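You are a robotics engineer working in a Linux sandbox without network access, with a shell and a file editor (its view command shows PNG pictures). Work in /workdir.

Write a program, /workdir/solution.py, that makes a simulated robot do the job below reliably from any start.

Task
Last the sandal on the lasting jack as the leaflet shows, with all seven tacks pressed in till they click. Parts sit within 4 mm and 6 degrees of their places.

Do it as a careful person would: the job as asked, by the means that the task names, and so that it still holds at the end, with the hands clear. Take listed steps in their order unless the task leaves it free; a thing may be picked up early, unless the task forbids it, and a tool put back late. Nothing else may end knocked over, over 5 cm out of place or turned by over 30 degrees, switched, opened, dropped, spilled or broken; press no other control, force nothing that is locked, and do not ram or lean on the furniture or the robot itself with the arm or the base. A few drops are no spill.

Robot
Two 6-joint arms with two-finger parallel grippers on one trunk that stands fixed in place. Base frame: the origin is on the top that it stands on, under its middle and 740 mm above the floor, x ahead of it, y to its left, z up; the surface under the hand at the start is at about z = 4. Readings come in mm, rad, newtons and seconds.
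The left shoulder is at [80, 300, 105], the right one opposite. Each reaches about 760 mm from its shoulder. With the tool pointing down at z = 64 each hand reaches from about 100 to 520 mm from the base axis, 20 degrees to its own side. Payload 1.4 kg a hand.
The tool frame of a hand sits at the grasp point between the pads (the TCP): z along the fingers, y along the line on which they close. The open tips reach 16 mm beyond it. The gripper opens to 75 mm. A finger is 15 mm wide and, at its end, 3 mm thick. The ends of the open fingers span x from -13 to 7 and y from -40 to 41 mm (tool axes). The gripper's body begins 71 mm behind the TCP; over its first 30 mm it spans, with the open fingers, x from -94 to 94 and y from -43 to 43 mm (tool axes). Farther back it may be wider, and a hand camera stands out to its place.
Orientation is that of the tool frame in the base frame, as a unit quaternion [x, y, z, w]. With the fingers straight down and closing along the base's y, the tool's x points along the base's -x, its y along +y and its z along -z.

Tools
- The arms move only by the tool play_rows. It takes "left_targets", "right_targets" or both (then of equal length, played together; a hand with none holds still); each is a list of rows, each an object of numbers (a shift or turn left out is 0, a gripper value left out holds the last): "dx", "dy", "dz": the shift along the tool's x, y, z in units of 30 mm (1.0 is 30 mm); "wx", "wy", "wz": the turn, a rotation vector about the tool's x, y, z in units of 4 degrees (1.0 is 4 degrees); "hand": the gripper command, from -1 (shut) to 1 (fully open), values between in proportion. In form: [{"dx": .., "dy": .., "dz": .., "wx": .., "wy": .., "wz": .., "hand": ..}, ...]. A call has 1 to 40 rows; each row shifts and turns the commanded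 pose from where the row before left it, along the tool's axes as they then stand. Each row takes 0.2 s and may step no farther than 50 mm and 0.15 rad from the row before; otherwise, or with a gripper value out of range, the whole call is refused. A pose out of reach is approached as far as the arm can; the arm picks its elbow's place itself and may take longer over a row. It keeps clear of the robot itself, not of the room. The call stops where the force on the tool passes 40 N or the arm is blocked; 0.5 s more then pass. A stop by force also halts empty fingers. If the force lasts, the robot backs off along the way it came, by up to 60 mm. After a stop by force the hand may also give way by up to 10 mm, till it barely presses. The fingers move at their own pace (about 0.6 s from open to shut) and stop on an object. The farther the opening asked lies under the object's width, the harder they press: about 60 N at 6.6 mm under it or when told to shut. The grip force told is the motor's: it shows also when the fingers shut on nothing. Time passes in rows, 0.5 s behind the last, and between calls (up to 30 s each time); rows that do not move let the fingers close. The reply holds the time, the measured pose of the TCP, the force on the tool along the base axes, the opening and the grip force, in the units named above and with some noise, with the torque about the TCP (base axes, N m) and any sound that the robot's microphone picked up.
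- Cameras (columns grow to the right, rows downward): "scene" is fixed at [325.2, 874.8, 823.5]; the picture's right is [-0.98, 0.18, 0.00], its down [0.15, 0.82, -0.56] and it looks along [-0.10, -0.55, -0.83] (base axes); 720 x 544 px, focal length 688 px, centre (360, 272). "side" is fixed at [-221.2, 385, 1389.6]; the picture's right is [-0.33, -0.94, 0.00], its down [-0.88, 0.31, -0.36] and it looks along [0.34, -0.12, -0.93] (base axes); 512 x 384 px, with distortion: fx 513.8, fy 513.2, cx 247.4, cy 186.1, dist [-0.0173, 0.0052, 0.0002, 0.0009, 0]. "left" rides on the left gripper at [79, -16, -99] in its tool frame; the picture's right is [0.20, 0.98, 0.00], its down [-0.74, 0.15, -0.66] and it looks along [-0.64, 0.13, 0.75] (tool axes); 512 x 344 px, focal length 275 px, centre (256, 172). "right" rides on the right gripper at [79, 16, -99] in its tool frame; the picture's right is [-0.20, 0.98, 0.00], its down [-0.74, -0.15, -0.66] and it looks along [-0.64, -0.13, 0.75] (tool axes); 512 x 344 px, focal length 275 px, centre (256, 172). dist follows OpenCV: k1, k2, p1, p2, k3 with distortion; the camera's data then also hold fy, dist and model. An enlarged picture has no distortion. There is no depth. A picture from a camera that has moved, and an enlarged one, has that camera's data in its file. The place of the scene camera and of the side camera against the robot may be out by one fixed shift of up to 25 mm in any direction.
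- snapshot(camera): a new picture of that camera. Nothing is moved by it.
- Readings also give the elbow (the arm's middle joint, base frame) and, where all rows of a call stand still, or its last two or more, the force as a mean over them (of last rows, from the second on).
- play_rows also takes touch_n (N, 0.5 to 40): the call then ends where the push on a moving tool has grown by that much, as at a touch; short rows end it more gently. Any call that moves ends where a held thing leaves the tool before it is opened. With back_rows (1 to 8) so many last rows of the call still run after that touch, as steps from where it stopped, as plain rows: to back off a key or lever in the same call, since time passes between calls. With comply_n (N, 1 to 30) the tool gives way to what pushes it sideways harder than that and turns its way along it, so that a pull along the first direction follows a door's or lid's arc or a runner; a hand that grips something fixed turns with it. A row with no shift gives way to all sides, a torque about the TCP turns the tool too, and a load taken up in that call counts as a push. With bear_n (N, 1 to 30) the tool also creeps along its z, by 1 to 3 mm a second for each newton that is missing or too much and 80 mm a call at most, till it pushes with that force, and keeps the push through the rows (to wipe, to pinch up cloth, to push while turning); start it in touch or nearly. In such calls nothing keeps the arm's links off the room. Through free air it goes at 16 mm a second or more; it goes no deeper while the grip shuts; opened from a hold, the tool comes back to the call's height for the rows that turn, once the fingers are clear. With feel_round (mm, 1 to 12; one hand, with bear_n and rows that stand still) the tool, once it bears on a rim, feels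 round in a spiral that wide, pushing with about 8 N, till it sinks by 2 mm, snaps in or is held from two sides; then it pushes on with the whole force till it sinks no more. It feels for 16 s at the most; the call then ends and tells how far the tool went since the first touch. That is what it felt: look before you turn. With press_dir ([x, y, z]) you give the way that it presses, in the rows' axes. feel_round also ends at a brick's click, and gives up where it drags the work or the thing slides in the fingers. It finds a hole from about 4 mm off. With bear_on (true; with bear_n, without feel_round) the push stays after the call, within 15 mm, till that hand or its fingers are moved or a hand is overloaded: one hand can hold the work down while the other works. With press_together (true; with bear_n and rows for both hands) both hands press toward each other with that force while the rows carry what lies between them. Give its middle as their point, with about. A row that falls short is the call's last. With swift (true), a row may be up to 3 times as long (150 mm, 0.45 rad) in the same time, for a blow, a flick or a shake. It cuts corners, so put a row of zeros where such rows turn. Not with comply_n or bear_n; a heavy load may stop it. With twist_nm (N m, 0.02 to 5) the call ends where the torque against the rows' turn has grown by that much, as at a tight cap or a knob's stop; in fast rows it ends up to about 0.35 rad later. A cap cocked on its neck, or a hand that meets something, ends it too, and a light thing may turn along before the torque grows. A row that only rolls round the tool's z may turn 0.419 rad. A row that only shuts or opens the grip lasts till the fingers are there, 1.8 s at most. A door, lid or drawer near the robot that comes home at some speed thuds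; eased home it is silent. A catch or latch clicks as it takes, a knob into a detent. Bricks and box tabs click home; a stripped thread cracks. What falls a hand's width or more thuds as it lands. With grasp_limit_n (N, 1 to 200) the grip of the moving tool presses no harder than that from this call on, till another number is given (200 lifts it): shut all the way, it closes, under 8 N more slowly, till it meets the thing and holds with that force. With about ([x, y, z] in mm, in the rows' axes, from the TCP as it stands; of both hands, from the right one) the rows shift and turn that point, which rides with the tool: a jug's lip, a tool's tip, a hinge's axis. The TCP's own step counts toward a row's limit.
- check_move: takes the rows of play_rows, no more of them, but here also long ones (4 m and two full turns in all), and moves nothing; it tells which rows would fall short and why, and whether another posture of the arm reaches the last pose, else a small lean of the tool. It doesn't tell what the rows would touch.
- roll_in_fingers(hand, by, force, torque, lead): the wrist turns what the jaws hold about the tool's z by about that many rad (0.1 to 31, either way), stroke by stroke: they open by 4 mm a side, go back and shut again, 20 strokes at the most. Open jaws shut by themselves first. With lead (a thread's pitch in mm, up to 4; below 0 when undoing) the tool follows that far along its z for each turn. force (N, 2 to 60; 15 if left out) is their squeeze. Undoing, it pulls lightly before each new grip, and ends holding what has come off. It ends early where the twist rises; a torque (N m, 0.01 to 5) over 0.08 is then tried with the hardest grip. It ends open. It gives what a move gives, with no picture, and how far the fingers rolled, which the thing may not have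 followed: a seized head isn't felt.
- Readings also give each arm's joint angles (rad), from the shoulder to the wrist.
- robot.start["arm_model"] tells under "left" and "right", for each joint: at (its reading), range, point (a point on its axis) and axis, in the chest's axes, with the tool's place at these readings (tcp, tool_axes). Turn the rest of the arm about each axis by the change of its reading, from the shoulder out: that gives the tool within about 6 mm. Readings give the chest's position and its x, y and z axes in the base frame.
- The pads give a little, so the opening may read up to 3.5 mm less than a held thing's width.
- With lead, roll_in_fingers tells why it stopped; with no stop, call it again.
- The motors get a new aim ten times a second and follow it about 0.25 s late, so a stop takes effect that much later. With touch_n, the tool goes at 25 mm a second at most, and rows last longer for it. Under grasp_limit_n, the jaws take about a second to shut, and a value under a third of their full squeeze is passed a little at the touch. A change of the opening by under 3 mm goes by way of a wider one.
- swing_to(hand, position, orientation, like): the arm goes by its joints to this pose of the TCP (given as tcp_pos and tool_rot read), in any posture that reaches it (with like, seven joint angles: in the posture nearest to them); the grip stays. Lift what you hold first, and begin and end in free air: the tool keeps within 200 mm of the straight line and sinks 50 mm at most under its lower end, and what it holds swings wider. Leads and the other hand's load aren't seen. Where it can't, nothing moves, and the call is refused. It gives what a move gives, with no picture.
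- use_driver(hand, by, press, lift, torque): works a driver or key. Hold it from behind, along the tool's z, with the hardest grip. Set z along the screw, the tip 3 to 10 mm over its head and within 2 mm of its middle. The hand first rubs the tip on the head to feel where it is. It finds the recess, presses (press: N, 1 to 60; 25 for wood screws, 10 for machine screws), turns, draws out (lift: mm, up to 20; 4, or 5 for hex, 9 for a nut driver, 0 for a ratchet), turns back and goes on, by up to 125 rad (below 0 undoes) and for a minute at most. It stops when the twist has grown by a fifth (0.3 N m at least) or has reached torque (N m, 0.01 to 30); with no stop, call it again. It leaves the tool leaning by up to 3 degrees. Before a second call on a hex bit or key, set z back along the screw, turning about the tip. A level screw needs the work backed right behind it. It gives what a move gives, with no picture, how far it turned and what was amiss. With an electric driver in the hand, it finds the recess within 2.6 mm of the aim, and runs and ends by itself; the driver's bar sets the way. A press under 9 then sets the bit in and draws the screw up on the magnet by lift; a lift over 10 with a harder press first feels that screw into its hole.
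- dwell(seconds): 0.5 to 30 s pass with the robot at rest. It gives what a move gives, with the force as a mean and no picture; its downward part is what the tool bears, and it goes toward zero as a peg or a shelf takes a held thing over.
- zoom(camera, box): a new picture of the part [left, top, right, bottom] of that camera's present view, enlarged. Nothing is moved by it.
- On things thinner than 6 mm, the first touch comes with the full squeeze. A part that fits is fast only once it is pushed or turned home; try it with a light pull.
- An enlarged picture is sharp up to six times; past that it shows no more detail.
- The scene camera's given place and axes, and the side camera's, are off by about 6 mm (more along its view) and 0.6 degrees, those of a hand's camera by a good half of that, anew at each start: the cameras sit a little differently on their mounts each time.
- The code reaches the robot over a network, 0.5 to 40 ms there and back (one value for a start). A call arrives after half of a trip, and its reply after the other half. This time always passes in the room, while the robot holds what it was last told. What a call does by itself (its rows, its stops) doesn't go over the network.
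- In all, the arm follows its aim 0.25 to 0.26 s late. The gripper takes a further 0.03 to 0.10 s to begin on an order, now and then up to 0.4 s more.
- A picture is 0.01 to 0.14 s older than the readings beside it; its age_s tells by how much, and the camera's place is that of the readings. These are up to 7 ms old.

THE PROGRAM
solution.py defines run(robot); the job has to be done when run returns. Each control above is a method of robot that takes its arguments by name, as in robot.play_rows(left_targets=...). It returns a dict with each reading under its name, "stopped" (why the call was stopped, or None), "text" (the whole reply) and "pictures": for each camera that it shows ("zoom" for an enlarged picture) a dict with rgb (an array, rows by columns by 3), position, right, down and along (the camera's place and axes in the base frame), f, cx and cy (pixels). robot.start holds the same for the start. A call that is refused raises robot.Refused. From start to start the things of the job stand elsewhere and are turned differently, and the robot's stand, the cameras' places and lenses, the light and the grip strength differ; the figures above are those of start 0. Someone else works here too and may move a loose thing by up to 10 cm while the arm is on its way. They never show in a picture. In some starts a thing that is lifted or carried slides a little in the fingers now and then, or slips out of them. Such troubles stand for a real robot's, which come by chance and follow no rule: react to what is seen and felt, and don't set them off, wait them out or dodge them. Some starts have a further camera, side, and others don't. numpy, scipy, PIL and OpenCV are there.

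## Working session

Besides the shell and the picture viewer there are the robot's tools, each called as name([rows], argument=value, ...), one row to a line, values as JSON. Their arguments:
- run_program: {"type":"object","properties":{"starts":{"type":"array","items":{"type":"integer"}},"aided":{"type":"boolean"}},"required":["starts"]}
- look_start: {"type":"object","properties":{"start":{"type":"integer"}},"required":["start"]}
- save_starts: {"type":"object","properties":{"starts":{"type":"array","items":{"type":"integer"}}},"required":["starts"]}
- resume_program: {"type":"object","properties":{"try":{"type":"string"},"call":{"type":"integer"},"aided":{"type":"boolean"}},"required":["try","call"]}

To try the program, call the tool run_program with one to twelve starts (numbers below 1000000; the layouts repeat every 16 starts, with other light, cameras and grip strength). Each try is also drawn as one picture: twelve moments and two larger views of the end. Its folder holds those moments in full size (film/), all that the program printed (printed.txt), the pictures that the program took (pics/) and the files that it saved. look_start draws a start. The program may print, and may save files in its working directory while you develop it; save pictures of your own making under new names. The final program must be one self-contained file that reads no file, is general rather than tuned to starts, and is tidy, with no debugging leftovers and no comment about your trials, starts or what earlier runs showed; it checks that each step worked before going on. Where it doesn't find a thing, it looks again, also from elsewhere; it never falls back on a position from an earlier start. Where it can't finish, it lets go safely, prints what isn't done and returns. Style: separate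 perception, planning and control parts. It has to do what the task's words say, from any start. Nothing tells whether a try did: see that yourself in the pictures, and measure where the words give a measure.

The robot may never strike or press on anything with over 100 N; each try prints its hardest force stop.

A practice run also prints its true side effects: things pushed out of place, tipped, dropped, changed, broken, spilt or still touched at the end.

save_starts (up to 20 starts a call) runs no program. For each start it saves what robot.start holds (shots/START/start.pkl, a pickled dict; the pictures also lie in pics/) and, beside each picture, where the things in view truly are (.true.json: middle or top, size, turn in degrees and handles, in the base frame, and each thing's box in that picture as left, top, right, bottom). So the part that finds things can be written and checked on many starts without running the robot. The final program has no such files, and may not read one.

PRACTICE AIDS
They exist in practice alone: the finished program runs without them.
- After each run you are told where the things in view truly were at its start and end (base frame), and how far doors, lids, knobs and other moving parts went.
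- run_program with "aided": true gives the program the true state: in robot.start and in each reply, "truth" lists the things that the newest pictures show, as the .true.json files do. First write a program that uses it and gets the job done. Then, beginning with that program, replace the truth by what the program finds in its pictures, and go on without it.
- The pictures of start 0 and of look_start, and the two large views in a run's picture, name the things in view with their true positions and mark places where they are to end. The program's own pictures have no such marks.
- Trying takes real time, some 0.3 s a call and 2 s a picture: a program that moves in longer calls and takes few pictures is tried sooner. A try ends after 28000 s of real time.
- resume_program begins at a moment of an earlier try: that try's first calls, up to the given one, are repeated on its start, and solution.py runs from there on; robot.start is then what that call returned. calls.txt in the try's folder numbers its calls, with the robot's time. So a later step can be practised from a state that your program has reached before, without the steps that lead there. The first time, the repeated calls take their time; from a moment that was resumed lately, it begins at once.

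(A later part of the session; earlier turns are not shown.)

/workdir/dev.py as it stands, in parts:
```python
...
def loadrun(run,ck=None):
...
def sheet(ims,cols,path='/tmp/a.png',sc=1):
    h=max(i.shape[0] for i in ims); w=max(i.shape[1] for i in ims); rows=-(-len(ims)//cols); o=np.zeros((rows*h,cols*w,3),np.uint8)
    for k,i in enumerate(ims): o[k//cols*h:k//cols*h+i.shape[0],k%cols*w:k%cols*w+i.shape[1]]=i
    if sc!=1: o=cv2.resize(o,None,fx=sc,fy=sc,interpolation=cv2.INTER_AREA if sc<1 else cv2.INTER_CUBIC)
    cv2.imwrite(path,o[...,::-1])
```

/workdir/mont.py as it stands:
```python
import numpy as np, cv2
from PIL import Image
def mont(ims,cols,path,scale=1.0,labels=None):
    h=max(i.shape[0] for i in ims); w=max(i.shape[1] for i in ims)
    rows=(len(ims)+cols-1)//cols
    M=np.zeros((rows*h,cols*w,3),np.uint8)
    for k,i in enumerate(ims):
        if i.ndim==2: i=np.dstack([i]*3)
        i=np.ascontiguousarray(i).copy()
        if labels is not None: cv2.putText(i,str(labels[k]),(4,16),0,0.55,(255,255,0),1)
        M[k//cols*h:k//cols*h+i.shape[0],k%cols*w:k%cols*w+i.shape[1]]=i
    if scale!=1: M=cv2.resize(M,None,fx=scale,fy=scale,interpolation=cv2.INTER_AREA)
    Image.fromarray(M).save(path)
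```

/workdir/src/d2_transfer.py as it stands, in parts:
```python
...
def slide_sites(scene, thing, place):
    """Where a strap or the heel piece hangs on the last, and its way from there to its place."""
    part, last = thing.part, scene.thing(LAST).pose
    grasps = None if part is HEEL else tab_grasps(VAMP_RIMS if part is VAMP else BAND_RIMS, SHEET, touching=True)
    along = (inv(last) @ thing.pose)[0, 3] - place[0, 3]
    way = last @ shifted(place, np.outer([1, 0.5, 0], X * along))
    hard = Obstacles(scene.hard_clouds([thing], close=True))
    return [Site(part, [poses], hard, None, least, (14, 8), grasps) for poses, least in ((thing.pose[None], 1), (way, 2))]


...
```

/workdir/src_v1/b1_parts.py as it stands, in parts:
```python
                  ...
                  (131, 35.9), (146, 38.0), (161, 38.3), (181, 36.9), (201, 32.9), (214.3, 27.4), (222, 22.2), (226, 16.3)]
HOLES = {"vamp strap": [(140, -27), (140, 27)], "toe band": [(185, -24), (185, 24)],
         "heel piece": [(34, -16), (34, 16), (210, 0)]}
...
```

```bash
cd /workdir; grep -h "STEP\|TROUBLE\|TEXT\|LAY\|ASIDE\|PICK\|RAKE\|LOST\|examined\|refit shank\|shut shank\|in hand shank" runs/059_start57/log.txt | cut -c1-120 | head -70; echo; grep -h "found shank" runs/059_start57/log.txt | grep "\[ *3[5-9][0-9]\. *-\?[0-9]\{1,2\}\. " | cut -c1-100 | head -30; ls -la runs/059_start57/views.pkl runs/059_start104/views.pkl
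```

```text
  36   58s cpu 15| STEP last None 0
  45  104s cpu 32|   examined shank [560. 306.  76.] [586. 287.  67.] 0.64 0.44
  49  117s cpu 40|   examined tack [203. 387.  17.] [209. 383.   7.] 0.97 1.02
  59  155s cpu 52|   examined shank [602. 290.  73.] [581. 299.  73.] 0.7 0.53
  63  166s cpu 58|   examined tack [489. 197.   6.] [490. 199.   4.] 0.92 1.0
  71  182s cpu 65|   examined shank [43. 26. 36.] [33. 10. 46.] 0.24 0.28
  71  182s cpu 65| STEP last None 0
  71  182s cpu 66| STEP last None 0
  71  182s cpu 66| PICK last left width 52.1 open 75.0 cost 0.69+0.22 [-0.01 -0.5  -0.87]
 103  226s cpu 69| STEP insole None 0
 141  332s cpu 76|   examined shank [540. 290.   3.] [540. 287.   5.] 0.55 0.38
 156  366s cpu 82|   examined shank [ 66. 273.  39.] [ 57. 277.  -0.] 0.28 0.33
 156  366s cpu 82| STEP insole None 0
 156  366s cpu 82| PICK insole right width 53.3 open 75.0 cost 0.00+0.29 [ 0.07  0.5  -0.86]
 209  430s cpu 86| STEP shank None 0
 240  502s cpu 91|   examined shank [363. -76.   1.] [365. -76.  -2.] 0.97 0.89
 240  502s cpu 91| STEP shank None 0
 240  502s cpu 92| PICK shank left width 16.0 open 40.0 cost 0.18+0.32 [-0.15 -0.62 -0.77]
 242  509s cpu 92|   refit shank 0.93 1.0 [-0.6 -2.9 -1.6] [ 2.9  0.1 -1.6] [-0.1 -1.1 -0.3]
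 244  510s cpu 92|   refit shank 0.93 2.0 [0.6 0.4 1.3] [-0.5  0.5  1.3] [ 0.1  0.2 -0. ]
 248  516s cpu 92|   shut shank 15.1 22.2 for 16.0 [-2.   2.3  0.5] [-0.5 -1.2  0.6]
 250  518s cpu 92|   in hand shank 0.8 0.9 [-0.   0.2  0.7] [0.  0.7 0.4]
 251  520s cpu 92| TEXT ['stopped in row 9 (left hand): the held thing left the tool; the commanded pose is now the meas
 251  520s cpu 92| TROUBLE the left arm was stopped: stopped in row 9 (left hand): the held thing left the tool; the com
 251  520s cpu 92| LOST shank
 255  529s cpu 92| STEP shank None 1
 281  588s cpu 96|   examined shank [579. 321.   7.] [629. 300.  63.] 0.29 0.11
 289  604s cpu102|   examined shank [370.  -9.  -0.] [369.  -9.   0.] 0.73 0.65
 302  635s cpu108|   examined shank [39. 15. 29.] [22. -6. 18.] 0.31 0.37
 310  664s cpu117|   examined shank [521.  21.  13.] [524.  58.  25.] 0.51 0.35
 318  687s cpu128|   examined shank [540. 277.   5.] [548. 240.  19.] 0.58 0.43
 333  727s cpu139|   examined shank [  51. -209.   -1.] [  51. -211.    2.] 0.29 0.28
 339  742s cpu139| TROUBLE no shank is to be seen
 343  748s cpu139| STEP shank None 1
 371  809s cpu145|   examined shank [533. 298.  34.] [550. 286.  -0.] 0.6 0.44
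 379  825s cpu151|   examined shank [370. -10.   0.] [370.  -9.   1.] 0.7 0.61
 387  841s cpu153|   examined shank [258. 116.  94.] [257. 111.  64.] 0.8 0.74
 387  841s cpu153| STEP shank None 1
 391  852s cpu160|   examined shank [257. 111.  64.] [259. 111.  61.] 0.66 0.67
 391  852s cpu160| TROUBLE no hand can get at the shank
 395  862s cpu161| STEP shank None 2
 418  914s cpu168|   examined shank [369.  -9.   1.] [369.  -9.  -0.] 0.68 0.58
 426  932s cpu177|   examined shank [535. 290.  18.] [549. 290.   2.] 0.53 0.37
 438  969s cpu188|   examined shank [33. 22. 26.] [ 1. 30. 27.] 0.38 0.39
 448 1008s cpu200|   examined shank [612. 296.  77.] [588. 289. 101.] 0.33 0.33
 468 1079s cpu226|   examined shank [  53. -210.   -1.] [  52. -209.   -1.] 0.37 0.33
 473 1093s cpu227| TROUBLE no shank is to be seen
 477 1098s cpu227| STEP shank None 2
 500 1159s cpu234|   examined shank [374.  -3.   5.] [370. -10.  -0.] 0.72 0.64
 510 1190s cpu242|   examined shank [539. 309.  46.] [543. 306.  36.] 0.59 0.45
 524 1228s cpu249|   examined shank [ 54. 364.  36.] [ 42. 367.  68.] 0.27 0.3
 532 1254s cpu262|   examined shank [370.  -9.  -0.] [369.  -8.   0.] 0.72 0.67
 541 1292s cpu278|   examined shank [614. 307.  75.] [594. 299.  66.] 0.39 0.29
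 554 1329s cpu291|   examined shank [37. -2. 23.] [25. -7. 33.] 0.25 0.29
 559 1341s cpu291| TROUBLE no shank is to be seen
 563 1350s cpu292| STEP shank None 2
 585 1411s cpu298|   examined shank [537. 308.  30.] [542. 306.  31.] 0.56 0.43
 595 1439s cpu306|   examined shank [368.  -9.   1.] [371.  -9.  -1.] 0.73 0.63
 610 1474s cpu316|   examined shank [  8. -42.  31.] [ -7. -44.  32.] 0.24 0.3
 616 1510s cpu341| TROUBLE the left arm finds no free route
 620 1525s cpu341| STEP shank None 2
 624 1538s cpu351|   examined shank [370. -10.  -1.] [369.  -9.  -0.] 0.73 0.63
 632 1559s cpu362|   examined shank [604. 305.  77.] [599. 306.  78.] 0.52 0.53
 645 1602s cpu376|   examined shank [ 81. 278.   1.] [ 82. 279.  -0.] 0.41 0.45
 656 1641s cpu390|   examined shank [  13. -237.    8.] [  16. -242.   -1.] 0.4 0.4
 664 1676s cpu406|   examined shank [370. -10.  -0.] [369.  -8.  -1.] 0.76 0.66
 679 1730s cpu425| TROUBLE no shank is to be seen
 684 1746s cpu426| STEP shank None 2
 707 1802s cpu435|   examined shank [370.  -9.   0.] [370.  -9.  -0.] 0.73 0.66
 713 1825s cpu443|   examined shank [558. 316.  49.] [606. 295.  97.] 0.61 0.44

  41   82s cpu 28|   found shank [358. -96.   2.] [363. -76.   1.] 0.65 0.49
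  41   82s cpu 30|   found shank [364. -54.   2.] [365. -75.  -1.] 0.72 0.51
  54  133s cpu 42|   found shank [358. -96.   2.] [363. -76.   0.] 0.64 0.47
 136  316s cpu 73|   found shank [361. -99.  12.] [ 372. -112.   44.] 0.91 0.54
 236  492s cpu 89|   found shank [361. -87.   2.] [363. -76.   1.] 0.86 0.75
 236  492s cpu 90|   found shank [367. -61.   2.] [364. -76.   1.] 0.83 0.71
 277  581s cpu 95|   found shank [374. -13.  22.] [372.  -1.  27.] 0.92 0.53
 285  594s cpu 97|   found shank [383. -22.   2.] [370.  -9.  -0.] 0.74 0.56
 285  594s cpu 99|   found shank [365.  -0.  22.] [370.  -9.  -0.] 0.73 0.56
 306  645s cpu110|   found shank [383. -22.   2.] [370.  -9.   0.] 0.74 0.65
 306  645s cpu113|   found shank [365.  -0.  17.] [370.  -9.   0.] 0.74 0.64
 314  673s cpu119|   found shank [383. -22.   2.] [370.  -9.   0.] 0.74 0.65
 314  673s cpu122|   found shank [365.  -0.  17.] [370.  -9.   0.] 0.74 0.64
 367  800s cpu142|   found shank [383. -22.   2.] [369. -10.   0.] 0.73 0.69
 367  800s cpu143|   found shank [359.  -0.   2.] [369. -10.   0.] 0.72 0.69
 375  815s cpu146|   found shank [383. -22.   2.] [369. -10.   0.] 0.73 0.69
 375  815s cpu147|   found shank [356.   3.   2.] [370. -10.   0.] 0.75 0.72
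 414  905s cpu165|   found shank [383. -22.   2.] [369.  -9.   1.] 0.8 0.64
 422  921s cpu172|   found shank [383. -22.   2.] [370.  -9.  -0.] 0.69 0.6
 443  986s cpu191|   found shank [383. -22.   2.] [369.  -9.   0.] 0.72 0.61
 443  986s cpu197|   found shank [356.   3.   2.] [369.  -9.   0.] 0.72 0.6
 454 1036s cpu204|   found shank [383. -22.   2.] [369.  -9.   0.] 0.72 0.61
 454 1036s cpu213|   found shank [356.   3.   2.] [369.  -9.   0.] 0.72 0.6
 496 1150s cpu231|   found shank [383. -22.   7.] [374.  -3.   5.] 0.95 0.73
 505 1172s cpu237|   found shank [356.   3.   2.] [369.  -9.  -0.] 0.75 0.68
 505 1172s cpu239|   found shank [386. -25.   2.] [370.  -9.  -0.] 0.72 0.65
 528 1238s cpu251|   found shank [383. -22.   2.] [370.  -9.  -0.] 0.75 0.75
 528 1238s cpu253|   found shank [362.  -3.   2.] [369.  -9.  -0.] 0.75 0.71
 536 1266s cpu265|   found shank [383. -22.   2.] [369.  -9.  -0.] 0.74 0.73
 536 1266s cpu268|   found shank [362.  -3.   2.] [369.  -9.  -0.] 0.74 0.74
-rw-r--r-- 1 agent agent 24117200 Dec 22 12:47 runs/059_start104/views.pkl
-rw-r--r-- 1 agent agent 21222193 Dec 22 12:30 runs/059_start57/views.pkl
```

```bash
cd /workdir && grep -h "TROUBLE\|TEXT\|LAY\|ASIDE\|PICK\|RAKE\|LOST\|examined\|refit vamp" runs/059_start104/log.txt | cut -c1-120 | head -62
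```

```text
  48  110s cpu 28|   examined shank [132. 325.  35.] [ 87. 344.  29.] 0.22 0.28
  58  145s cpu 45|   examined shank [542. 134.  14.] [549. 101.  12.] 0.59 0.49
  68  183s cpu 55|   examined shank [41. 32. 40.] [21. 38. 32.] 0.29 0.35
  68  183s cpu 64| SET ASIDE vamp strap
  69  198s cpu 64| PICK vamp strap right width 3.0 open 27.0 cost 0.00+0.70 [ 0.19  0.36 -0.91]
  71  203s cpu 64|   refit vamp strap 0.04 0.91 [-1.9 -1.5  2.4] [-2.3 -4.1 -1.2] [4.3 0.1 0.2]
  75  208s cpu 66|   examined vamp strap [ 313. -128.   15.] [ 206. -113.   54.] 0.63 0.09
  75  208s cpu 66| TROUBLE the vamp strap is not where it was
  98  258s cpu 74|   examined shank [440. -84.  13.] [442. -84.  12.] 0.71 0.67
  98  258s cpu 81| SET ASIDE tack
  98  258s cpu 82| PICK tack left width 11.9 open 35.9 cost 0.34+0.22 [-0.12 -0.66 -0.74]
 107  286s cpu 83|   examined tack [195.  11.   6.] [194.  10.   5.] 0.88 0.89
 107  286s cpu 83| TROUBLE the tack is not where it was
 107  286s cpu 87| SET ASIDE tack
 108  295s cpu 88| PICK tack right width 11.9 open 35.9 cost 0.17+1.02 [ 0.13  0.64 -0.76]
 119  309s cpu 88| LAY tack [432.19  14.59   5.93]
 126  319s cpu 97| SET ASIDE tack
 126  319s cpu 98| PICK tack right width 11.9 open 35.9 cost 0.18+0.90 [ 0.34 -0.12 -0.93]
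 136  340s cpu 98| LAY tack [ 486.33 -248.96    5.93]
 147  362s cpu100| PICK last left width 51.7 open 75.0 cost 0.00+0.41 [ 0.37  0.02 -0.93]
 178  400s cpu102| SET ASIDE shank
 179  406s cpu103| PICK shank right width 16.0 open 40.0 cost 0.45+0.62 [ 0.02  0.47 -0.88]
 193  424s cpu103| LAY shank [479.99 -21.73  14.04]
 203  439s cpu104|   examined shank [480. -22.  14.] [476. -24.  -1.] 0.98 0.95
 203  439s cpu104| PICK insole right width 53.3 open 75.0 cost 0.00+0.29 [ 0.08  0.49 -0.87]
 236  481s cpu106| PICK shank right width 16.0 open 40.0 cost 0.07+0.12 [ 0.28  0.32 -0.91]
 266  520s cpu112| PICK vamp strap left width 2.7 open 26.7 cost 0.44+0.09 [ 0.39 -0.1  -0.91]
 268  526s cpu112|   refit vamp strap 0.66 0.96 [ 5.3 -1.5  0.6] [-0.6  0.2  5.5] [-0.6  0.1  0.4]
 269  536s cpu115| PICK vamp strap right width 5.6 open 17.6 cost 0.80+0.96 [ 0.13  0.4  -0.91]
 271  539s cpu115|   refit vamp strap 0.74 1.93 [-5.9  1.4 -1.1] [ 1.3 -0.3 -6.1] [ 0.4  0.2 -0.1]
 273  541s cpu115|   refit vamp strap 0.66 2.81 [-0.4  0.6 -0. ] [ 0.1  0.5 -0.5] [-0.1  0.  -0. ]
 278  548s cpu116| SET ASIDE vamp strap
 278  548s cpu116| LAY vamp strap [ 369.58 -153.21   12.  ]
 285  558s cpu116|   refit vamp strap 0.8 0.87 [ 1.5  4.3 -1.7] [ 1.9 -0.5  2.6] [ 8.5  0.5 -0.1]
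 285  558s cpu116| PICK vamp strap right width 1.8 open 13.8 cost 0.63+0.00 [-0.01 -0.   -1.  ]
 287  562s cpu116|   refit vamp strap 0.93 0.73 [-0.2 -1.7 -0.5] [ 0.7 -1.4 -0.6] [-0.5  0.4  0.1]
 289  564s cpu117|   refit vamp strap 0.9 1.39 [0.5 0.9 0.3] [-0.3  0.8  0.7] [-0.  -0.1  0.1]
 295  570s cpu117| SET ASIDE vamp strap
 295  570s cpu117| LAY vamp strap [ 369.58 -153.21   12.  ]
 303  579s cpu117|   refit vamp strap 0.89 0.75 [-3.4 -0.3 -1.8] [ 2.   1.3 -3.3] [-0.9  0.6  0.1]
 303  579s cpu117| PICK vamp strap right width 3.0 open 27.0 cost 0.66+0.70 [ 0.61  0.12 -0.79]
 305  584s cpu118|   refit vamp strap 0.85 0.67 [0.6 1.  0.2] [-0.1  0.4  0.9] [0.6 0.4 0.1]
 307  586s cpu118|   refit vamp strap 0.86 1.66 [ 0.3 -2.1 -0.3] [ 0.3 -2.2 -0.4] [ 0.2 -0.1 -0.1]
 319  605s cpu118|   refit vamp strap 0.92 0.9 [-2.1  0.7 -1.9] [0.5 2.1 2. ] [-0.8 -1.3  0.1]
 321  607s cpu118|   refit vamp strap 0.88 1.76 [-0.5 -0.7 -0.2] [-0.4  0.6  0. ] [ 0.3  0.1 -0. ]
 353  653s cpu119|   refit vamp strap 1.0 0.07 [-2.8  1.  -1.1] [-0.9 -2.8 -1. ] [-0.1  0.1 -0.1]
 357  663s cpu121|   examined vamp strap [ 278. -117.  113.] [ 275. -114.  112.] 0.87 0.53
 357  663s cpu121| TROUBLE the vamp strap is not where it was
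 390  756s cpu142|   examined vamp strap [ 277. -115.  113.] [ 275. -117.  113.] 0.89 0.56
 398  779s cpu154|   examined vamp strap [248.  35. -13.] [247.  15. -25.] 0.98 0.45
 415  837s cpu185|   examined vamp strap [ 275. -115.  113.] [ 275. -116.  113.] 0.83 0.53
 424  884s cpu215|   examined vamp strap [ 86. 243.  27.] [ 88. 249.  24.] 0.39 0.36
 430  899s cpu215| TROUBLE no vamp strap is to be seen
 471 1016s cpu246|   examined vamp strap [  78. -243.   28.] [  72. -241.   41.] 0.41 0.35
 494 1131s cpu301|   examined vamp strap [242.  25.  21.] [239.  26.  31.] 0.49 0.4
 499 1150s cpu301| TROUBLE no vamp strap is to be seen
 536 1245s cpu325|   examined vamp strap [ 274. -115.  112.] [ 274. -116.  112.] 0.89 0.55
 559 1331s cpu357|   examined vamp strap [ 273. -117.  112.] [ 275. -116.  113.] 0.88 0.53
 569 1383s cpu384| TROUBLE no vamp strap is to be seen
 600 1484s cpu411|   examined vamp strap [ 276. -116.  112.] [ 276. -117.  114.] 0.84 0.62
 601 1493s cpu414| PICK vamp strap right width 3.0 open 15.0 cost 4.69+1.12 [-0.16  0.69 -0.71]
 603 1498s cpu414|   refit vamp strap 0.72 0.48 [-5.6  3.1 -3.3] [ 1.9  4.8 -3.3] [ 1.7 -2.6  0.8]
```

```bash
cd /workdir; python - <<'E'
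from dev import *
ims=[]
for run,calls in (('059_start57',(289,240,387)),('059_start104',(98,203,390))):
    job,V=loadrun(run)
    for c in calls:
        for v in [v for v in V if v.call<=c][-2:]:
            ims.append(cv2.putText(cv2.resize(np.ascontiguousarray(v.rgb[32:312,96:416]),(320,280)),f'{run[9:]} {v.call}',(3,14),0,0.5,(255,255,0),1))
sheet(ims,4)
n=0
for f in sorted(glob.glob('runs/05*/log.txt')):
    for l in open(f):
        e=re.match(r'\s*(\d+).*examined (\D+) \[(.*?)\] \[(.*?)\] (\S+) (\S+)',l)
        if e:
            s,m=float(e[5]),float(e[6]); sl=e[2] in('vamp strap','toe band','heel piece')
            if s>0.66 and 0.5<m<=(0.58 if sl and s>0.71 else 0.68) and '059_start57' not in f: print(f[5:-8],e[1],e[2],e[4],s,m)
E
```

```text
050_start55 67 shank 273.  40.  46. 1.0 0.58
050_start57 69 shank 364. -74.  -1. 0.88 0.63
050_start62 52 shank  448. -215.    9. 0.99 0.59
050_start62 61 shank  445. -214.   13. 1.0 0.58
052_start64 67 tack 152. 204.   5. 0.8 0.66
052_start77 214 vamp strap 123. 150.  12. 0.72 0.51
053_start71 46 vamp strap  353. -186.   15. 0.78 0.56
053_start71 534 vamp strap  338. -171.   11. 0.8 0.57
053_start78 53 shank  445. -214.   13. 0.96 0.57
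053_start92 46 vamp strap  557. -280.   14. 0.67 0.62
055_start100 642 shank 525. 235.  14. 0.68 0.57
056_start104 45 shank 442. -84.  12. 0.69 0.65
056_start110 53 shank  444. -213.   14. 0.98 0.6
056_start110 62 shank  447. -216.   16. 0.92 0.6
056_start110 151 shank 244.  21.  10. 0.68 0.64
056_start110 320 shank 298. -94. 136. 0.93 0.57
056_start124 226 vamp strap 114. 118.  14. 0.7 0.63
056_start124 260 vamp strap 113. 117.  13. 0.7 0.62
059_start104 98 shank 442. -84.  12. 0.71 0.67
059_start104 357 vamp strap  275. -114.  112. 0.87 0.53
059_start104 390 vamp strap  275. -117.  113. 0.89 0.56
059_start104 415 vamp strap  275. -116.  113. 0.83 0.53
059_start104 536 vamp strap  274. -116.  112. 0.89 0.55
059_start104 559 vamp strap  275. -116.  113. 0.88 0.53
059_start110 53 shank  445. -213.   15. 0.99 0.61
059_start62 52 shank  447. -214.    9. 0.98 0.57
059_start78 53 shank  444. -214.   14. 0.98 0.54
```

View /tmp/a.png

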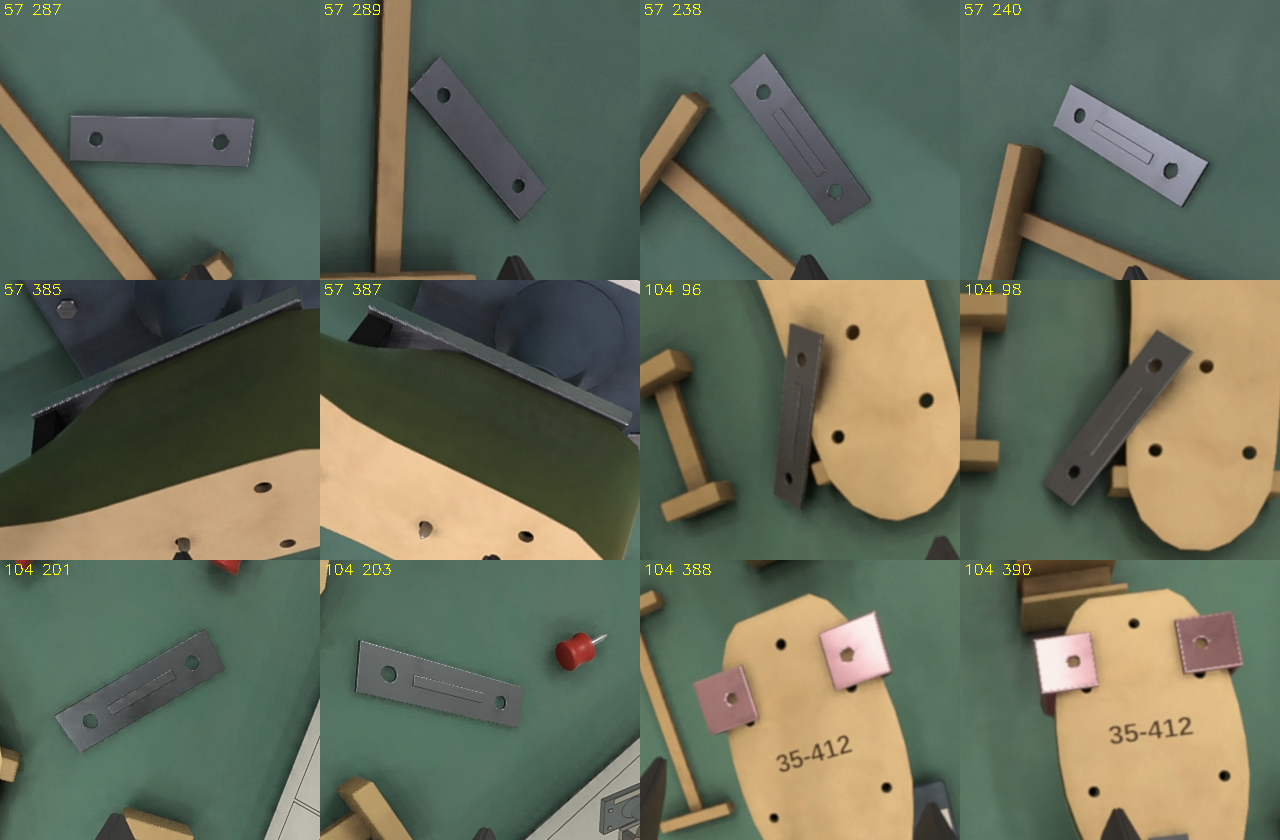

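```bash
cd /workdir
grep -n "^def \|^class " src/d2_*.py | cut -c1-110 | tr '\n' ';'; echo; grep -n -A16 "^def shank_grasps" src/b2*.py | cut -d- -f2-; grep -n -A42 "^class Part" src/b2*.py | cut -d- -f2-; sed -n "$(grep -n '^def plan_pick' src/d2_transfer.py | cut -d: -f1),+32p" src/d2_transfer.py
```

```text
7:class Thing:;45:def tack_place(hole):;49:class Scene:;192:def part_obstacles(part):;197:def usable_grasps(part):;212:def rough_costs(arm, poses, grasps, floor=0.0):;232:def present_hold(arm):;236:class Site:;344:def lifted(T, heights):;348:def escape(thing, others):;370:def pick_site(scene, thing):;399:def rakes(scene, thing, direction, hard):;416:def plan_rake(scene, thing):;434:def push_site(scene, tack):;438:def pick_cost(scene, thing):;442:def finished_sandal(scene):;446:def under_the_work(scene, thing):;454:def hindrance(scene, thing, spared):;468:def scrapes(part, poses, obstacles, room=-1.5):;472:def goal_site(scene, thing, place):;500:def slide_sites(scene, thing, place):;510:def plan_direct(arms, source, goal):;525:def free_spots(scene, thing, count=7):;546:def costs_of(works, poses, floor=-0.01):;555:def plan_relay(scene, thing, holds, finals, drop=0.0):;597:def plan_laying_down(scene, arm):;603:def plan_retreat(scene, arm, direction):;616:def handover_site(part, T, giver, q, grasp, fixed):;621:def plan_handover(scene, thing, holds, finals):;656:def thinned(works, count=36):;661:def plan_change_of_hold(scene, thing, holds, goal):;676:def plan_pick(scene, thing, goal):;693:def sightlines(arm, middle, outward, distance):;705:def plan_view(scene, arms, middle, radius, earlier=()):;728:def watch_posts(scene, arm, middle, postures, load):;748:def insight(view, shapes, focus, blockers):;762:def plan_watch(scene, arm, base, focus, tools, along):;
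44:def shank_grasps():
    grasps = [g for x, cost in ((0, 0), (-12, 0.3), (12, 0.3), (-24, 1), (24, 1))
              for g in grasps_across((x, 0, 0), Y, -Z, 16, SHANK, (-40, -25, 0, 25, 40), cost, touching=True)]
    for x, roll in itertools.product((-10, 0, 10), (-22 * DEG, 22 * DEG)):      # for a shank that leans on one edge
        grasps += grasps_across((x, 0, 0), rot(X * roll) @ Y, -Z, 15.4, 4, (-30, 0, 30), 2.5, touching=True)
    return grasps + grasps_across((0, 0, 0), X, -Z, 64, SHANK, (-40, -20, 0, 20, 40), 2.2, touching=True)


def tab_grasps(rims, reach, touching=False):
    """Grasps from above, across one tab from rim to rim."""
    width, middle = rims[1, 0, 0] - rims[0, 0, 0], rims[0, 0, 1] + 8
    return [g for side in (-1, 1) for g in grasps_across((0, side * middle, 0), X, -Z, width, reach, touching=touching)]


def strap_grasps(rims):
    width, grasps = rims[1, 0, 0] - rims[0, 0, 0], tab_grasps(rims, 6)
    for k in range(len(rims[0]) - 1):
108:class Part:
    """A kind of part. Its rests are the poses in which it lies still with its middle over the origin."""

    def __init__(self, name, mesh, grasps, downs, turns=1):
        self.name, self.mesh, self.grasps = name, mesh, grasps
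        self.turns = [pose(rotation=rot(Z * 2 * math.pi * k / turns)) for k in range(turns)]
        self.centre = (mesh.points.min(0) + mesh.points.max(0)) / 2
        self.radius = np.linalg.norm(mesh.points - self.centre, axis=1).max()
        self.hull = ConvexHull(mesh.points)
        self.corners = mesh.points[self.hull.vertices]
        self.rests = [self.resting(down) for down in downs]

    def resting(self, down):
        faces = self.hull.equations[:, :3]
        down = faces[np.argmax(faces @ unit(down))]
        return self.grounded(inv(frame_zy(self.centre, -down, Y if abs(down[1]) < 0.7 else Z)))

    def grounded(self, T):
        """The pose, shifted till the part touches the bench with its middle over the origin."""
        return shifted(T, -np.r_[self.middle(T)[:2], apply(T, self.corners)[:, 2].min()])

    def middle(self, T):
        return apply(T, self.centre)

    def cloud(self):
        return self.mesh.surface(np.clip(self.radius / 30, 1.6, 3.0))

    def tinted(self):
        """Some points of the surface that have the part's colour."""
        points = self.cloud[self.cloud[:, 2] > 0.5] if self.name == "tack" else self.cloud
        return points[np.random.default_rng(0).permutation(len(points))[:90]]

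    def sketch(self):
        """Few points that stand for the part while it is carried."""
        return self.mesh.surface(np.clip(self.radius / 5, 5, 16))


LAST = Part("last", last_shape(), last_grasps(), [(0.384, 0, -0.923), (-0.085, 0.969, -0.231), (-0.085, -0.969, -0.231), Z])
INSOLE_PART = Part("insole", insole_shape(), insole_grasps(), [-Z])
SHANK_PART = Part("shank", shank_shape(), shank_grasps(), [-Z], turns=2)
def plan_pick(scene, thing, goal):
    """How best to take up a thing that is to go to the goal, be it with a change of hold on the way, or only aside."""
    source = pick_site(scene, thing)
    if goal is None:
        holds = thinned(source.all(scene.arms))
        relay = holds and plan_relay(scene, thing, holds, None)
        return relay[1] if relay else None
    direct = plan_direct(scene.arms, source, goal)
    if direct and direct[0] < 5:
        return direct[1]
    holds = source.all(scene.arms)
    change = plan_change_of_hold(scene, thing, holds, goal)
    if direct and (not change or direct[0] < change[0] + 3):
        return direct[1]
    return change[1] if change else next(iter(holds), None)


def sightlines(arm, middle, outward, distance):
    """The postures in which the camera looks past the fingers at a place, from these directions and distances."""
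    def frames(z, y):
        x = unit(np.cross(y, z))
        return np.stack([x, np.cross(z, x), z], -1)

    aim = unit(np.c_[CHANCE.uniform([-0.3, -0.36], [0.3, -0.28], (len(outward), 2)), np.ones(len(outward))])
    cameras = shifted(np.eye(4), middle + outward * distance[:, None])
    cameras[:, :3, :3] = frames(-outward, CHANCE.normal(size=outward.shape)) @ np.swapaxes(frames(aim, Y), 1, 2)
    return arm.kin.inverse(cameras @ inv(arm.calibration.mount()))


def plan_view(scene, arms, middle, radius, earlier=()):
    """An arm and a posture from which its camera sees a place well, and from another side than in earlier views."""
    count, choices = 1500, []
    sight = Obstacles([(points[np.linalg.norm(points - middle, axis=1) > radius + 6], 0) for points, _ in scene.hard_clouds()], -1e4)
```

```bash
cd /workdir && sed -n 133,262p src/g_hands.py | grep -v "#D$"
```

```text
    def pick(self, thing, work, views):
        """Grips a thing and lifts it. The grasp counts as missed till the thing is seen in the fingers."""
        arm = work.arm
        thing.missed.append(work.grasp.pose)
        if self.close_on(thing, work, views):
            start = arm.pose
            arm.move([shifted(start, T[:3, 3] - work.way[-1][:3, 3]) for T in work.way[-2::-1]], 10)
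            arm.trail = []
            if self.feel_in_hand(arm, [arm.look(apply(thing.pose, thing.part.corners))], 4):
                thing.missed.pop()
                return
            if thing.part is TACK and arm.opening > 1.5:
                self.set_aside(thing)
            else:
                arm.move([shifted(start, 2 * Z)], 10, free=False)
        if arm.held:
            self.let_go(arm, work)
            self.seek_again(thing)
        raise Trouble(f"the {thing.part.name} is not held as it should be")

    def let_go(self, arm, work):
        """Opens the hand and draws it back."""
        arm.hold(None)
        with contextlib.suppress(Stopped):
            arm.relax()
        arm.grip(work.opening)
        if arm.opening < 1.5:       # the fingertips are in a hole of the thing, and would carry it off while they try to spread
            arm.grip(0)
        arm.trail = [plan_retreat(self.scene, arm, work.direction)]
        arm.back_out(12)

    def lay_down(self, work):
        arm, thing = work.arm, work.arm.held
        self.reach(arm, work.way[0] @ inv(arm.in_hand))
        tool = work.way[-1] @ inv(arm.in_hand)
        arm.move([shifted(tool, (4 - min(tip_height(tool, work.grasp.width), 0)) * Z)], 10)
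        arm.touch_down(-Z, 4)
        self.let_go(arm, work)
        thing.pose, self.views = work.way[-1], []
        if thing.leaning or not self.refit(thing, [arm.look(apply(thing.pose, thing.part.corners), 12)], 8):
            self.seek_again(thing)
        if thing not in self.scene.things:
            raise Trouble(f"the {thing.part.name} is lost")

    def set_aside(self, thing, waiting=()):
        """Lays a thing down on a free part of the bench."""
        thing.asides += 1
        if thing in self.scene.lying():
            self.take(thing, None, waiting)
        work = plan_laying_down(self.scene, next(arm for arm in self.arms if arm.held is thing))
        if work is None:
            raise Trouble(f"there is no room to lay the {thing.part.name} down")
        self.lay_down(work)

    def recover(self, afresh):
        """Draws the hands back into free air and checks what they hold. To start afresh, they lay it down."""
        for arm in self.arms:
            arm.back_out()
        for arm in self.arms:
            thing = arm.held
            if thing and arm.opening < arm.grasp.width - 7:
                arm.hold(None)
                self.scene.lose(thing)
                self.views = []
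            elif thing and (not self.feel_in_hand(arm, [arm.look(apply(thing.pose, thing.part.corners), 15)], 8) or afresh):
                if work := plan_laying_down(self.scene, arm):
                    self.lay_down(work)

    def hand_over(self, giver, T, goal):
        """Holds the thing up in the pose T, and has the other hand take it with a grasp that works at the goal."""
        thing, taker = giver.held, giver.partner
        self.reach(giver, T @ inv(giver.in_hand))
        if not self.feel_in_hand(giver, [giver.look(apply(thing.pose, thing.part.corners), 15)], 4):
            raise Trouble(f"the {thing.part.name} is not held as it should be")
        site = handover_site(thing.part, thing.pose, giver, giver.q, giver.grasp, self.scene.hard_clouds([thing]))
        plan = plan_direct([taker], site, goal)
        if plan is None:
            raise Trouble(f"the {taker.name} hand cannot get at the {thing.part.name}")
        if not self.close_on(thing, plan[1]):
            self.let_go(taker, plan[1])
            giver.hold(thing, giver.in_hand)
            raise Trouble(f"the {taker.name} hand has missed the {thing.part.name}")
        self.let_go(giver, Work(giver, giver.grasp, None, thing.pose[:3, :3] @ giver.grasp.approach, giver.grasp.width + 12, 0))
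        self.park(giver)
        self.feel_in_hand(taker, [taker.look(apply(thing.pose, thing.part.corners))], 5)

    def fetch(self, thing, goal):
        """Gets a thing into a hand, with a hold that works at the goal. Returns the work to be done there."""
        thing.fetches += 1
        for _ in range(7):
            if thing not in self.scene.things:
                raise Trouble(f"the {thing.part.name} is lost")
            arm = next((arm for arm in self.arms if arm.held is thing), None)
            if arm is None:
                self.take(thing, goal)
                continue
            hold = present_hold(arm)
            work = goal.work(arm, hold.grasp) or goal.eased(1.8).work(arm, hold.grasp)
            if any(arm.thudded for arm in self.arms):
                raise Trouble("something has fallen")
            if work:
                return work
            change = plan_change_of_hold(self.scene, thing, [hold], goal)
            if change is None:
                self.set_aside(thing)
            elif isinstance(change[2], Work):
                self.lay_down(change[2])
            else:
                self.hand_over(arm, change[2], goal)
        raise Trouble(f"no hold on the {thing.part.name} suits its place")
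```

```bash
cd /workdir && sed -n '197,342p;370,397p;555,601p;661,673p' src/d2_transfer.py | grep -v "#D$" | grep -v '^$'; grep -n -A16 "^def grasps_across" src/b2*.py | cut -d- -f2-; sed -n "$(grep -n 'def mount_sheet' src/h_job.py | cut -d: -f1),+26p" src/h_job.py | grep -v "#D$"
```

```text
def usable_grasps(part):
    """The grasps in which the closing fingers meet only what they are to hold, centred on it and with its true width."""
    grasps = []
    for grasp in part.grasps:
        x, y, z = apply(inv(grasp.pose), part.cloud).T
        rear, front, inner = (np.interp(-z, -FINGER_SECTIONS[:, 0], FINGER_SECTIONS[:, k]) for k in (1, 2, 3))
        between = (z < FINGERTIP) & (x > rear) & (x < front) & (np.abs(y) < grasp.width / 2 + 14)
        if between.any():
            low, high = (y + inner)[between].min(), (y - inner)[between].max()
            if high - low < min(grasp.width * 1.3 + 4, OPEN - 10):
                extra = min(abs(high - low - grasp.width) * 0.1, 0.6)
                grasps.append(grasp._replace(pose=grasp.pose @ pose(Y * (low + high) / 2), width=high - low, cost=grasp.cost + extra))
    return grasps
def rough_costs(arm, poses, grasps, floor=0.0):
    """For each pose of a part and each grasp: a cost from the joints' ranges and the floor alone, or infinity."""
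    tools = poses[..., None, :, :] @ np.array([g.pose for g in grasps])
    tips = tip_height(tools, np.array([g.width + 8 for g in grasps])) + [2.5 * g.touching for g in grasps]
    body = (tools[..., 2, :3] @ arm.balls[:, :3].T + tools[..., 2, 3:] - arm.balls[:, 3]).min(-1) - 3
    costs, free = np.full(tips.shape, np.inf), np.minimum(tips, body) > floor
    margin = arm.margin(arm.kin.inverse(tools[free]))
    costs[free] = np.where(margin > LEAST_MARGIN, 4 * np.maximum(0.3 - margin, 0) + 40 * np.maximum(0.08 - margin, 0), np.inf)
    return costs
Work = collections.namedtuple("Work", "arm grasp way direction opening cost")
Work.__doc__ = """How a hand works at a site.
The held part goes along the way (poses, from free air to where it rests); the empty hand comes in
along the direction, or leaves against it, with this opening.
"""
BACKINGS = np.array([0, 4, 9, 16, 28, 45.0])
def present_hold(arm):
    return Work(arm, arm.grasp._replace(pose=inv(arm.in_hand), cost=0, made=True), None, None, None, 0)
class Site:
    """Where a part lies or is to go: the ways there, each with its toll, of which the least number of poses must be passed.
    A hand that only leaves the site empty need not be able to back off all the way.
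    """
    def __init__(self, part, ways, hard, soft=None, least=None, spares=(24, 12), grasps=None, by_sight=False, tolls=0, only_left=False):
        self.part, self.ways, self.hard, self.soft, self.spares, self.by_sight = part, ways, hard, soft, spares, by_sight
        self.tolls, self.only_left = np.reshape(tolls, (-1, 1)), only_left
        self.least = least or len(ways[0])
        self.grasps = usable_grasps(part) if grasps is None else grasps
        self.known, self.rough = {}, {}
    def eased(self, by):
        site = copy.copy(self)
        site.hard, site.by_sight, site.known, site.rough = self.hard.eased(by), False, {}, {}
        return site
    def rough_costs(self, arm, grasps):
        ends = np.array([[way[0], way[self.least - 1]] for way in self.ways])
        return rough_costs(arm, ends, grasps, self.hard.floor).max(1) + self.tolls
    def bounds(self, arm):
        """For each of the grasps, the least that it can cost."""
        if arm not in self.rough:
            self.rough[arm] = self.rough_costs(arm, self.grasps)
        return self.rough[arm].min(0)
    def best(self, arm, k):
        if (arm, k) not in self.known:
            self.bounds(arm)
            self.known[arm, k] = self.work(arm, self.grasps[k], self.rough[arm][:, k])
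        return self.known[arm, k]
    def all(self, arms):
        works = [self.best(arm, k) for arm in arms for k in np.flatnonzero(np.isfinite(self.bounds(arm)))]
        return sorted(filter(None, works), key=lambda work: work.cost + work.grasp.cost)
    def least_cost(self, arms):
        bounds = [(bound + self.grasps[k].cost, a, k) for a, arm in enumerate(arms) for k, bound in enumerate(self.bounds(arm))]
        least = np.inf
        for bound, a, k in sorted(bounds):
            work = bound < least and self.best(arms[a], k)
            least = min(least, work.cost + work.grasp.cost) if work else least
        return least
    def work(self, arm, grasp, rough=None):
        """The cheapest way to work here with one grasp, or None."""
        rough = self.rough_costs(arm, [grasp])[:, 0] if rough is None else rough
        best = None
        for k in np.argsort(rough, kind="stable"):
            if rough[k] >= (best.cost - 0.3 if best else np.inf):
                break
            found = self.along(arm, grasp, self.ways[k], rough[k])
            best = found if found and (not best or found.cost < best.cost) else best
        return best
    def along(self, arm, grasp, way, cost):
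        tools = shifted(way @ grasp.pose, -2.5 * grasp.touching * way[:, :3, :3] @ grasp.approach)
        q = arm.kin.inverse(tools)
        count = np.cumprod(arm.margin(q) > LEAST_MARGIN).sum()
        if count < self.least:
            return None
        if self.part is LAST:
            cost += 25 * max(np.abs(arm.give(q[0], LAST_WEIGHT * Z, apply(inv(grasp.pose), LAST_BALANCE))).max() - 0.07, 0)
        if self.only_left:      # a wrist before the other arm's shoulder leaves that no post to watch from
            cost += 0.04 * max(220 - np.linalg.norm((link_balls(arm, q[0])[2] - arm.partner.kin.base)[:2]), 0)
        count = np.cumprod(posture_room(arm, q[:count], grasp.width, self.hard) > 0).sum()
        for n in range(count, self.least - 1, -1):
            found = self.way_in(arm, grasp, way[n - 1], tools[n - 1])
            if found:
                short = 0.02 * np.linalg.norm(way[n - 1, :3, 3] - way[-1, :3, 3])
                return Work(arm, grasp, way[:n], found[1], found[2], cost + short + found[0])
        return None
    def way_in(self, arm, grasp, T, tool):
        """The cost, direction and opening with which the empty hand best gets to the tool pose."""
        directions, best = [T[:3, :3] @ grasp.approach], None
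        directions += [d for d in (tool[:3, 2], -Z) if np.dot(d, directions[0]) < 0.99 and np.dot(d, tool[:3, 2]) > 0.3]
        for (k, direction), spare in itertools.product(enumerate(directions), self.spares):
            opening = min(OPEN, grasp.width + spare)
            cost = 0.1 * k + 0.5 * self.spares.index(spare)
            if best and best[0] <= cost:
                continue
            tools = shifted(tool, -BACKINGS[:, None] * direction)
            q = arm.kin.inverse(tools)
            if (arm.margin(q) < LEAST_MARGIN - self.only_left * BACKINGS / 300).any():
                continue
            own = part_obstacles(self.part).hand_room(inv(T) @ tools, opening, arm.balls).min()
            room = posture_room(arm, q, opening, self.hard) if own > 0.8 or grasp.made else [-1]
            if min(room) < 0 or room[-1] < 5:
                continue
            guard = guarded_room(arm.kin, q[0], opening)
            if guard < -25:
                continue
            cost += 0.3 * max(3.5 - own, 0) + 0.15 * max(3 - min(room), 0) + 0.1 * max(12 - guard, 0)
            if self.soft:
                brush = min(self.soft.hand_room(tools, opening, arm.balls).min(), self.soft.finger_room(tool, grasp.width))
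                cost += 0.3 * max(2.5 - brush, 0) + 4 * (brush < -0.5) + max(-brush, 0) * 0.5
            if self.by_sight:
                middle = self.part.middle(T)
                rays = unit(carried(tools[3::2], arm.calibration.mount()[None, :3, 3]) - middle) * np.arange(16, 120, 4)[:, None]
                cost += 1.5 * (self.hard.ball_room(middle + rays, 2.0).min(1) < 0).sum()
            if not best or cost < best[0]:
                best = cost, direction, opening
        return best
def pick_site(scene, thing):
    """The ways to take a thing up. Where none leaves the usual room around the hand, less will do."""
    part, lowest = thing.part, thing.lowest
    floor = lowest if part.radius < 60 or lowest < 6 else 0.0
    clouds, soft = ([(points[points[:, 2] > floor + 2.5], slack) for points, slack in clouds]
                    for clouds in (scene.hard_clouds([thing], close=lowest > 70), scene.soft_clouds([thing])))
    hard, soft = Obstacles(clouds, floor - 0.01), Obstacles(soft, -1e4)
    aside = [shifted(thing.pose, [70 * d + 30 * Z, 50 * d + 12 * Z, 20 * d + 8 * Z, 0 * Z]) for d in compass(12)]
    def passable(way):
        return not scrapes(part, [blend(a, b, share) for a, b in zip(way[:2], way[1:]) for share in (0, 0.3, 0.6, 1)], hard)
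    up, shift = [lifted(thing.pose, (45, 25, 10, 0))], escape(thing, [t for t in scene.lying([thing]) if t.light])
    if part is not LAST and shift is not None and shift.any():
        up = list(filter(passable, [shifted(thing.pose, [shift + 45 * Z, shift + 20 * Z, shift + 2 * Z, 0 * Z])])) or up
    covered_over = not (part is LAST and thing.pose[2, 2] > 0.98) and scrapes(part, lifted(thing.pose, np.arange(20, 55, 5)), hard, -3)
    for less, sideways in itertools.product((0, 1.7, 3.4, 5), (True,) if covered_over else (False, True)):
        ways = list(filter(passable, aside)) or up if sideways else up
        grasps = [g._replace(cost=g.cost + less + 1.5 * sum(np.less(gap(g.pose, bad), (8, 0.4)).all() for bad in thing.missed))
                  for g in usable_grasps(part)]
        hard = Obstacles([(points, max(slack - less, -1)) for points, slack in clouds], floor - 0.01) if less else hard
        turns = part.turns[::2] if sideways and part is TACK else part.turns
        site = Site(part, [way @ turn for way in ways for turn in turns], hard, soft,
                    spares=(24, 12, 7), grasps=grasps, by_sight=part.radius < 60)
        if np.isfinite(site.least_cost(scene.arms)):
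            break
    return site
def plan_relay(scene, thing, holds, finals, drop=0.0):
    """Where to lay the thing down for a new hold: (cost, the first hold, the work of laying it down), or None.
    With no final holds given, any free place will do. The fingertips may meet the bench so much earlier than the thing.
    """
    part, spots = thing.part, free_spots(scene, thing)
    kinds = 1 if part is TACK or part is LAST and finals else 3
    rests = [([rest, rest], 3 * (part is LAST and k > 0)) for k, rest in enumerate(part.rests[:kinds])]     # as let go, and as settled
    if part is TACK and finals:     # no hand can turn it all the way from its head to its side
        rests += [([part.grounded(pose(rotation=rot(Y * tilt * DEG)) @ part.rests[0]), part.rests[0]], 2.5) for tilt in (-20, -32)]
    if not finals and part.radius < 60:
        rests.append(([part.grounded(thing.pose)] * 2, 4))
    choices = [(pose(spot, rot(Z * yaw * DEG)) @ rest, cost + unsteady)
               for spot, cost in spots for rest, unsteady in rests for yaw in range(0, 360, 20)]
    later = scene if part is LAST or scene.thing(LAST).placed else scene.with_only(scene.things + finished_sandal(scene))
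    hard, soft = Obstacles(later.hard_clouds([thing]), -0.01), Obstacles(scene.soft_clouds([thing]), -1e4)
    if part.radius > 60:
        choices = [(T, cost) for T, cost in choices if not any(scrapes(part, lifted(T[0], [4]), near, 3.5) for near in (hard, soft))]
    if not choices:
        return None
    poses, extra = np.array([c[0] for c in choices]), np.array([c[1] for c in choices])
    first, second = costs_of(holds, poses[:, 0], -0.01 - drop), costs_of(finals, poses[:, 1]) if finals else np.zeros((len(poses), 1))
    total, best = first.min(1) + second.min(1) + extra, None
    def cheapest(site, works, costs):
        for k in np.argsort(costs)[:4]:
            found = np.isfinite(costs[k]) and site.work(works[k].arm, works[k].grasp)
            if found:
                return works[k].cost + works[k].grasp.cost + found.cost, works[k], found
        return None
    for n in np.argsort(total)[:70]:
        if total[n] >= (best[0] - 0.8 if best else np.inf):
            break
        let_go, settled = (Site(part, [lifted(T, (45, 25, 10, 0))], hard, soft, by_sight=part.radius < 60) for T in poses[n])
        again = cheapest(settled, finals, second[n]) if finals else (0,)
        down = again and cheapest(let_go.eased(drop), holds, first[n])
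        if down and (not best or down[0] + again[0] + extra[n] < best[0]):
            best = down[0] + again[0] + extra[n], down[1], down[2]
    return best
def plan_laying_down(scene, arm):
    """The work of laying what a hand holds on any free place, or None."""
    plans = (plan_relay(scene, arm.held, [present_hold(arm)], None, drop) for drop in (0, 3.5, 8, 16))
    return next((plan[2] for plan in plans if plan), None)
def plan_change_of_hold(scene, thing, holds, goal):
    """How to get from one of the holds to one that works at the goal: (cost, hold, work of laying down or pose to hold up)."""
    holds, finals = thinned(holds), thinned(goal.all(scene.arms))
    if not holds or not finals:
        return None
    drop = 3.0 * (thing not in scene.lying())
    relay = plan_relay(scene, thing, holds, finals, drop)
    if not relay and thing.part is TACK:
        return plan_relay(scene, thing, holds, finals, drop + 6)
    if relay and relay[0] < 7 or thing.part in (TACK, SHANK_PART):
        return relay
    handover = plan_handover(scene, thing, holds, finals)
    return handover if handover and (not relay or handover[0] + 3 < relay[0]) else relay
11:def grasps_across(centre, closing, approach, width, reach, tilts=TILTS, cost=0.0, touching=False):
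    """Grasps about one line of closing: the fingertips pass the centre by the reach, along the approach.

    Touching grasps are those whose fingertips come down on what the part lies on.
    """
    closing = unit(closing)
    approach = unit(approach - closing * np.dot(approach, closing))
    grasps = []
    for tilt, side in itertools.product(tilts, (1, -1)):
        R = frame_zy(centre, rot(closing * tilt * DEG) @ approach, side * closing)[:3, :3]
        middle = R @ [0.5, 0, min(10, FINGERTIP - reach / 2)]
        ahead = ((FINGER_CORNERS[:16] * [1, 0, 1] @ R.T - middle) @ approach).max()
        origin = np.array(centre) - middle + approach * (reach - ahead)
        grasps.append(Grasp(pose(origin, R), width, approach, touching, cost + 0.4 * (tilt / 45) ** 2))
    return grasps


    def mount_sheet(self, thing):
        place = PLACES[thing.part]
        work = self.fetch(thing, goal_site(self.scene, thing, place))
        mounting = Mounting(self, work, None, PIN_TIPS, 60 if thing.part is INSOLE_PART else 35)
        mounting.come_near()
        mounting.thread(mounting.way[1], 8)
        rest = laid_flat(mounting.way[-1], place[2, 3])
        seen = mounting.release(rest, 2.5)
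        if max(misfit(seen, rest, PIN_TIPS)) < 2.5 and max(misfit(seen, rest, apply(rest, thing.part.corners))) < 6:
            thing.pose, thing.placed = self.scene.thing(LAST).pose @ place, True

    def hang(self, thing):
        """Slides a strap or the heel piece onto the last, as far as the hold allows."""
        place = PLACES[thing.part]
        work = self.fetch(thing, goal_site(self.scene, thing, place))
        mounting = Mounting(self, work, place, tab_holes(thing.part), 45)
        mounting.come_near()
        mounting.line_up(mounting.way[1], 0.7)
        mounting.go_on(mounting.way[2:], 6)
        mounting.measure()
        if abs(mounting.miss(mounting.way[-1]).mean(0)[1]) > 6:
            raise Trouble(f"the {thing.part.name} is pushed aside")
        if gap(mounting.way[-1], place)[0] < 1:
```

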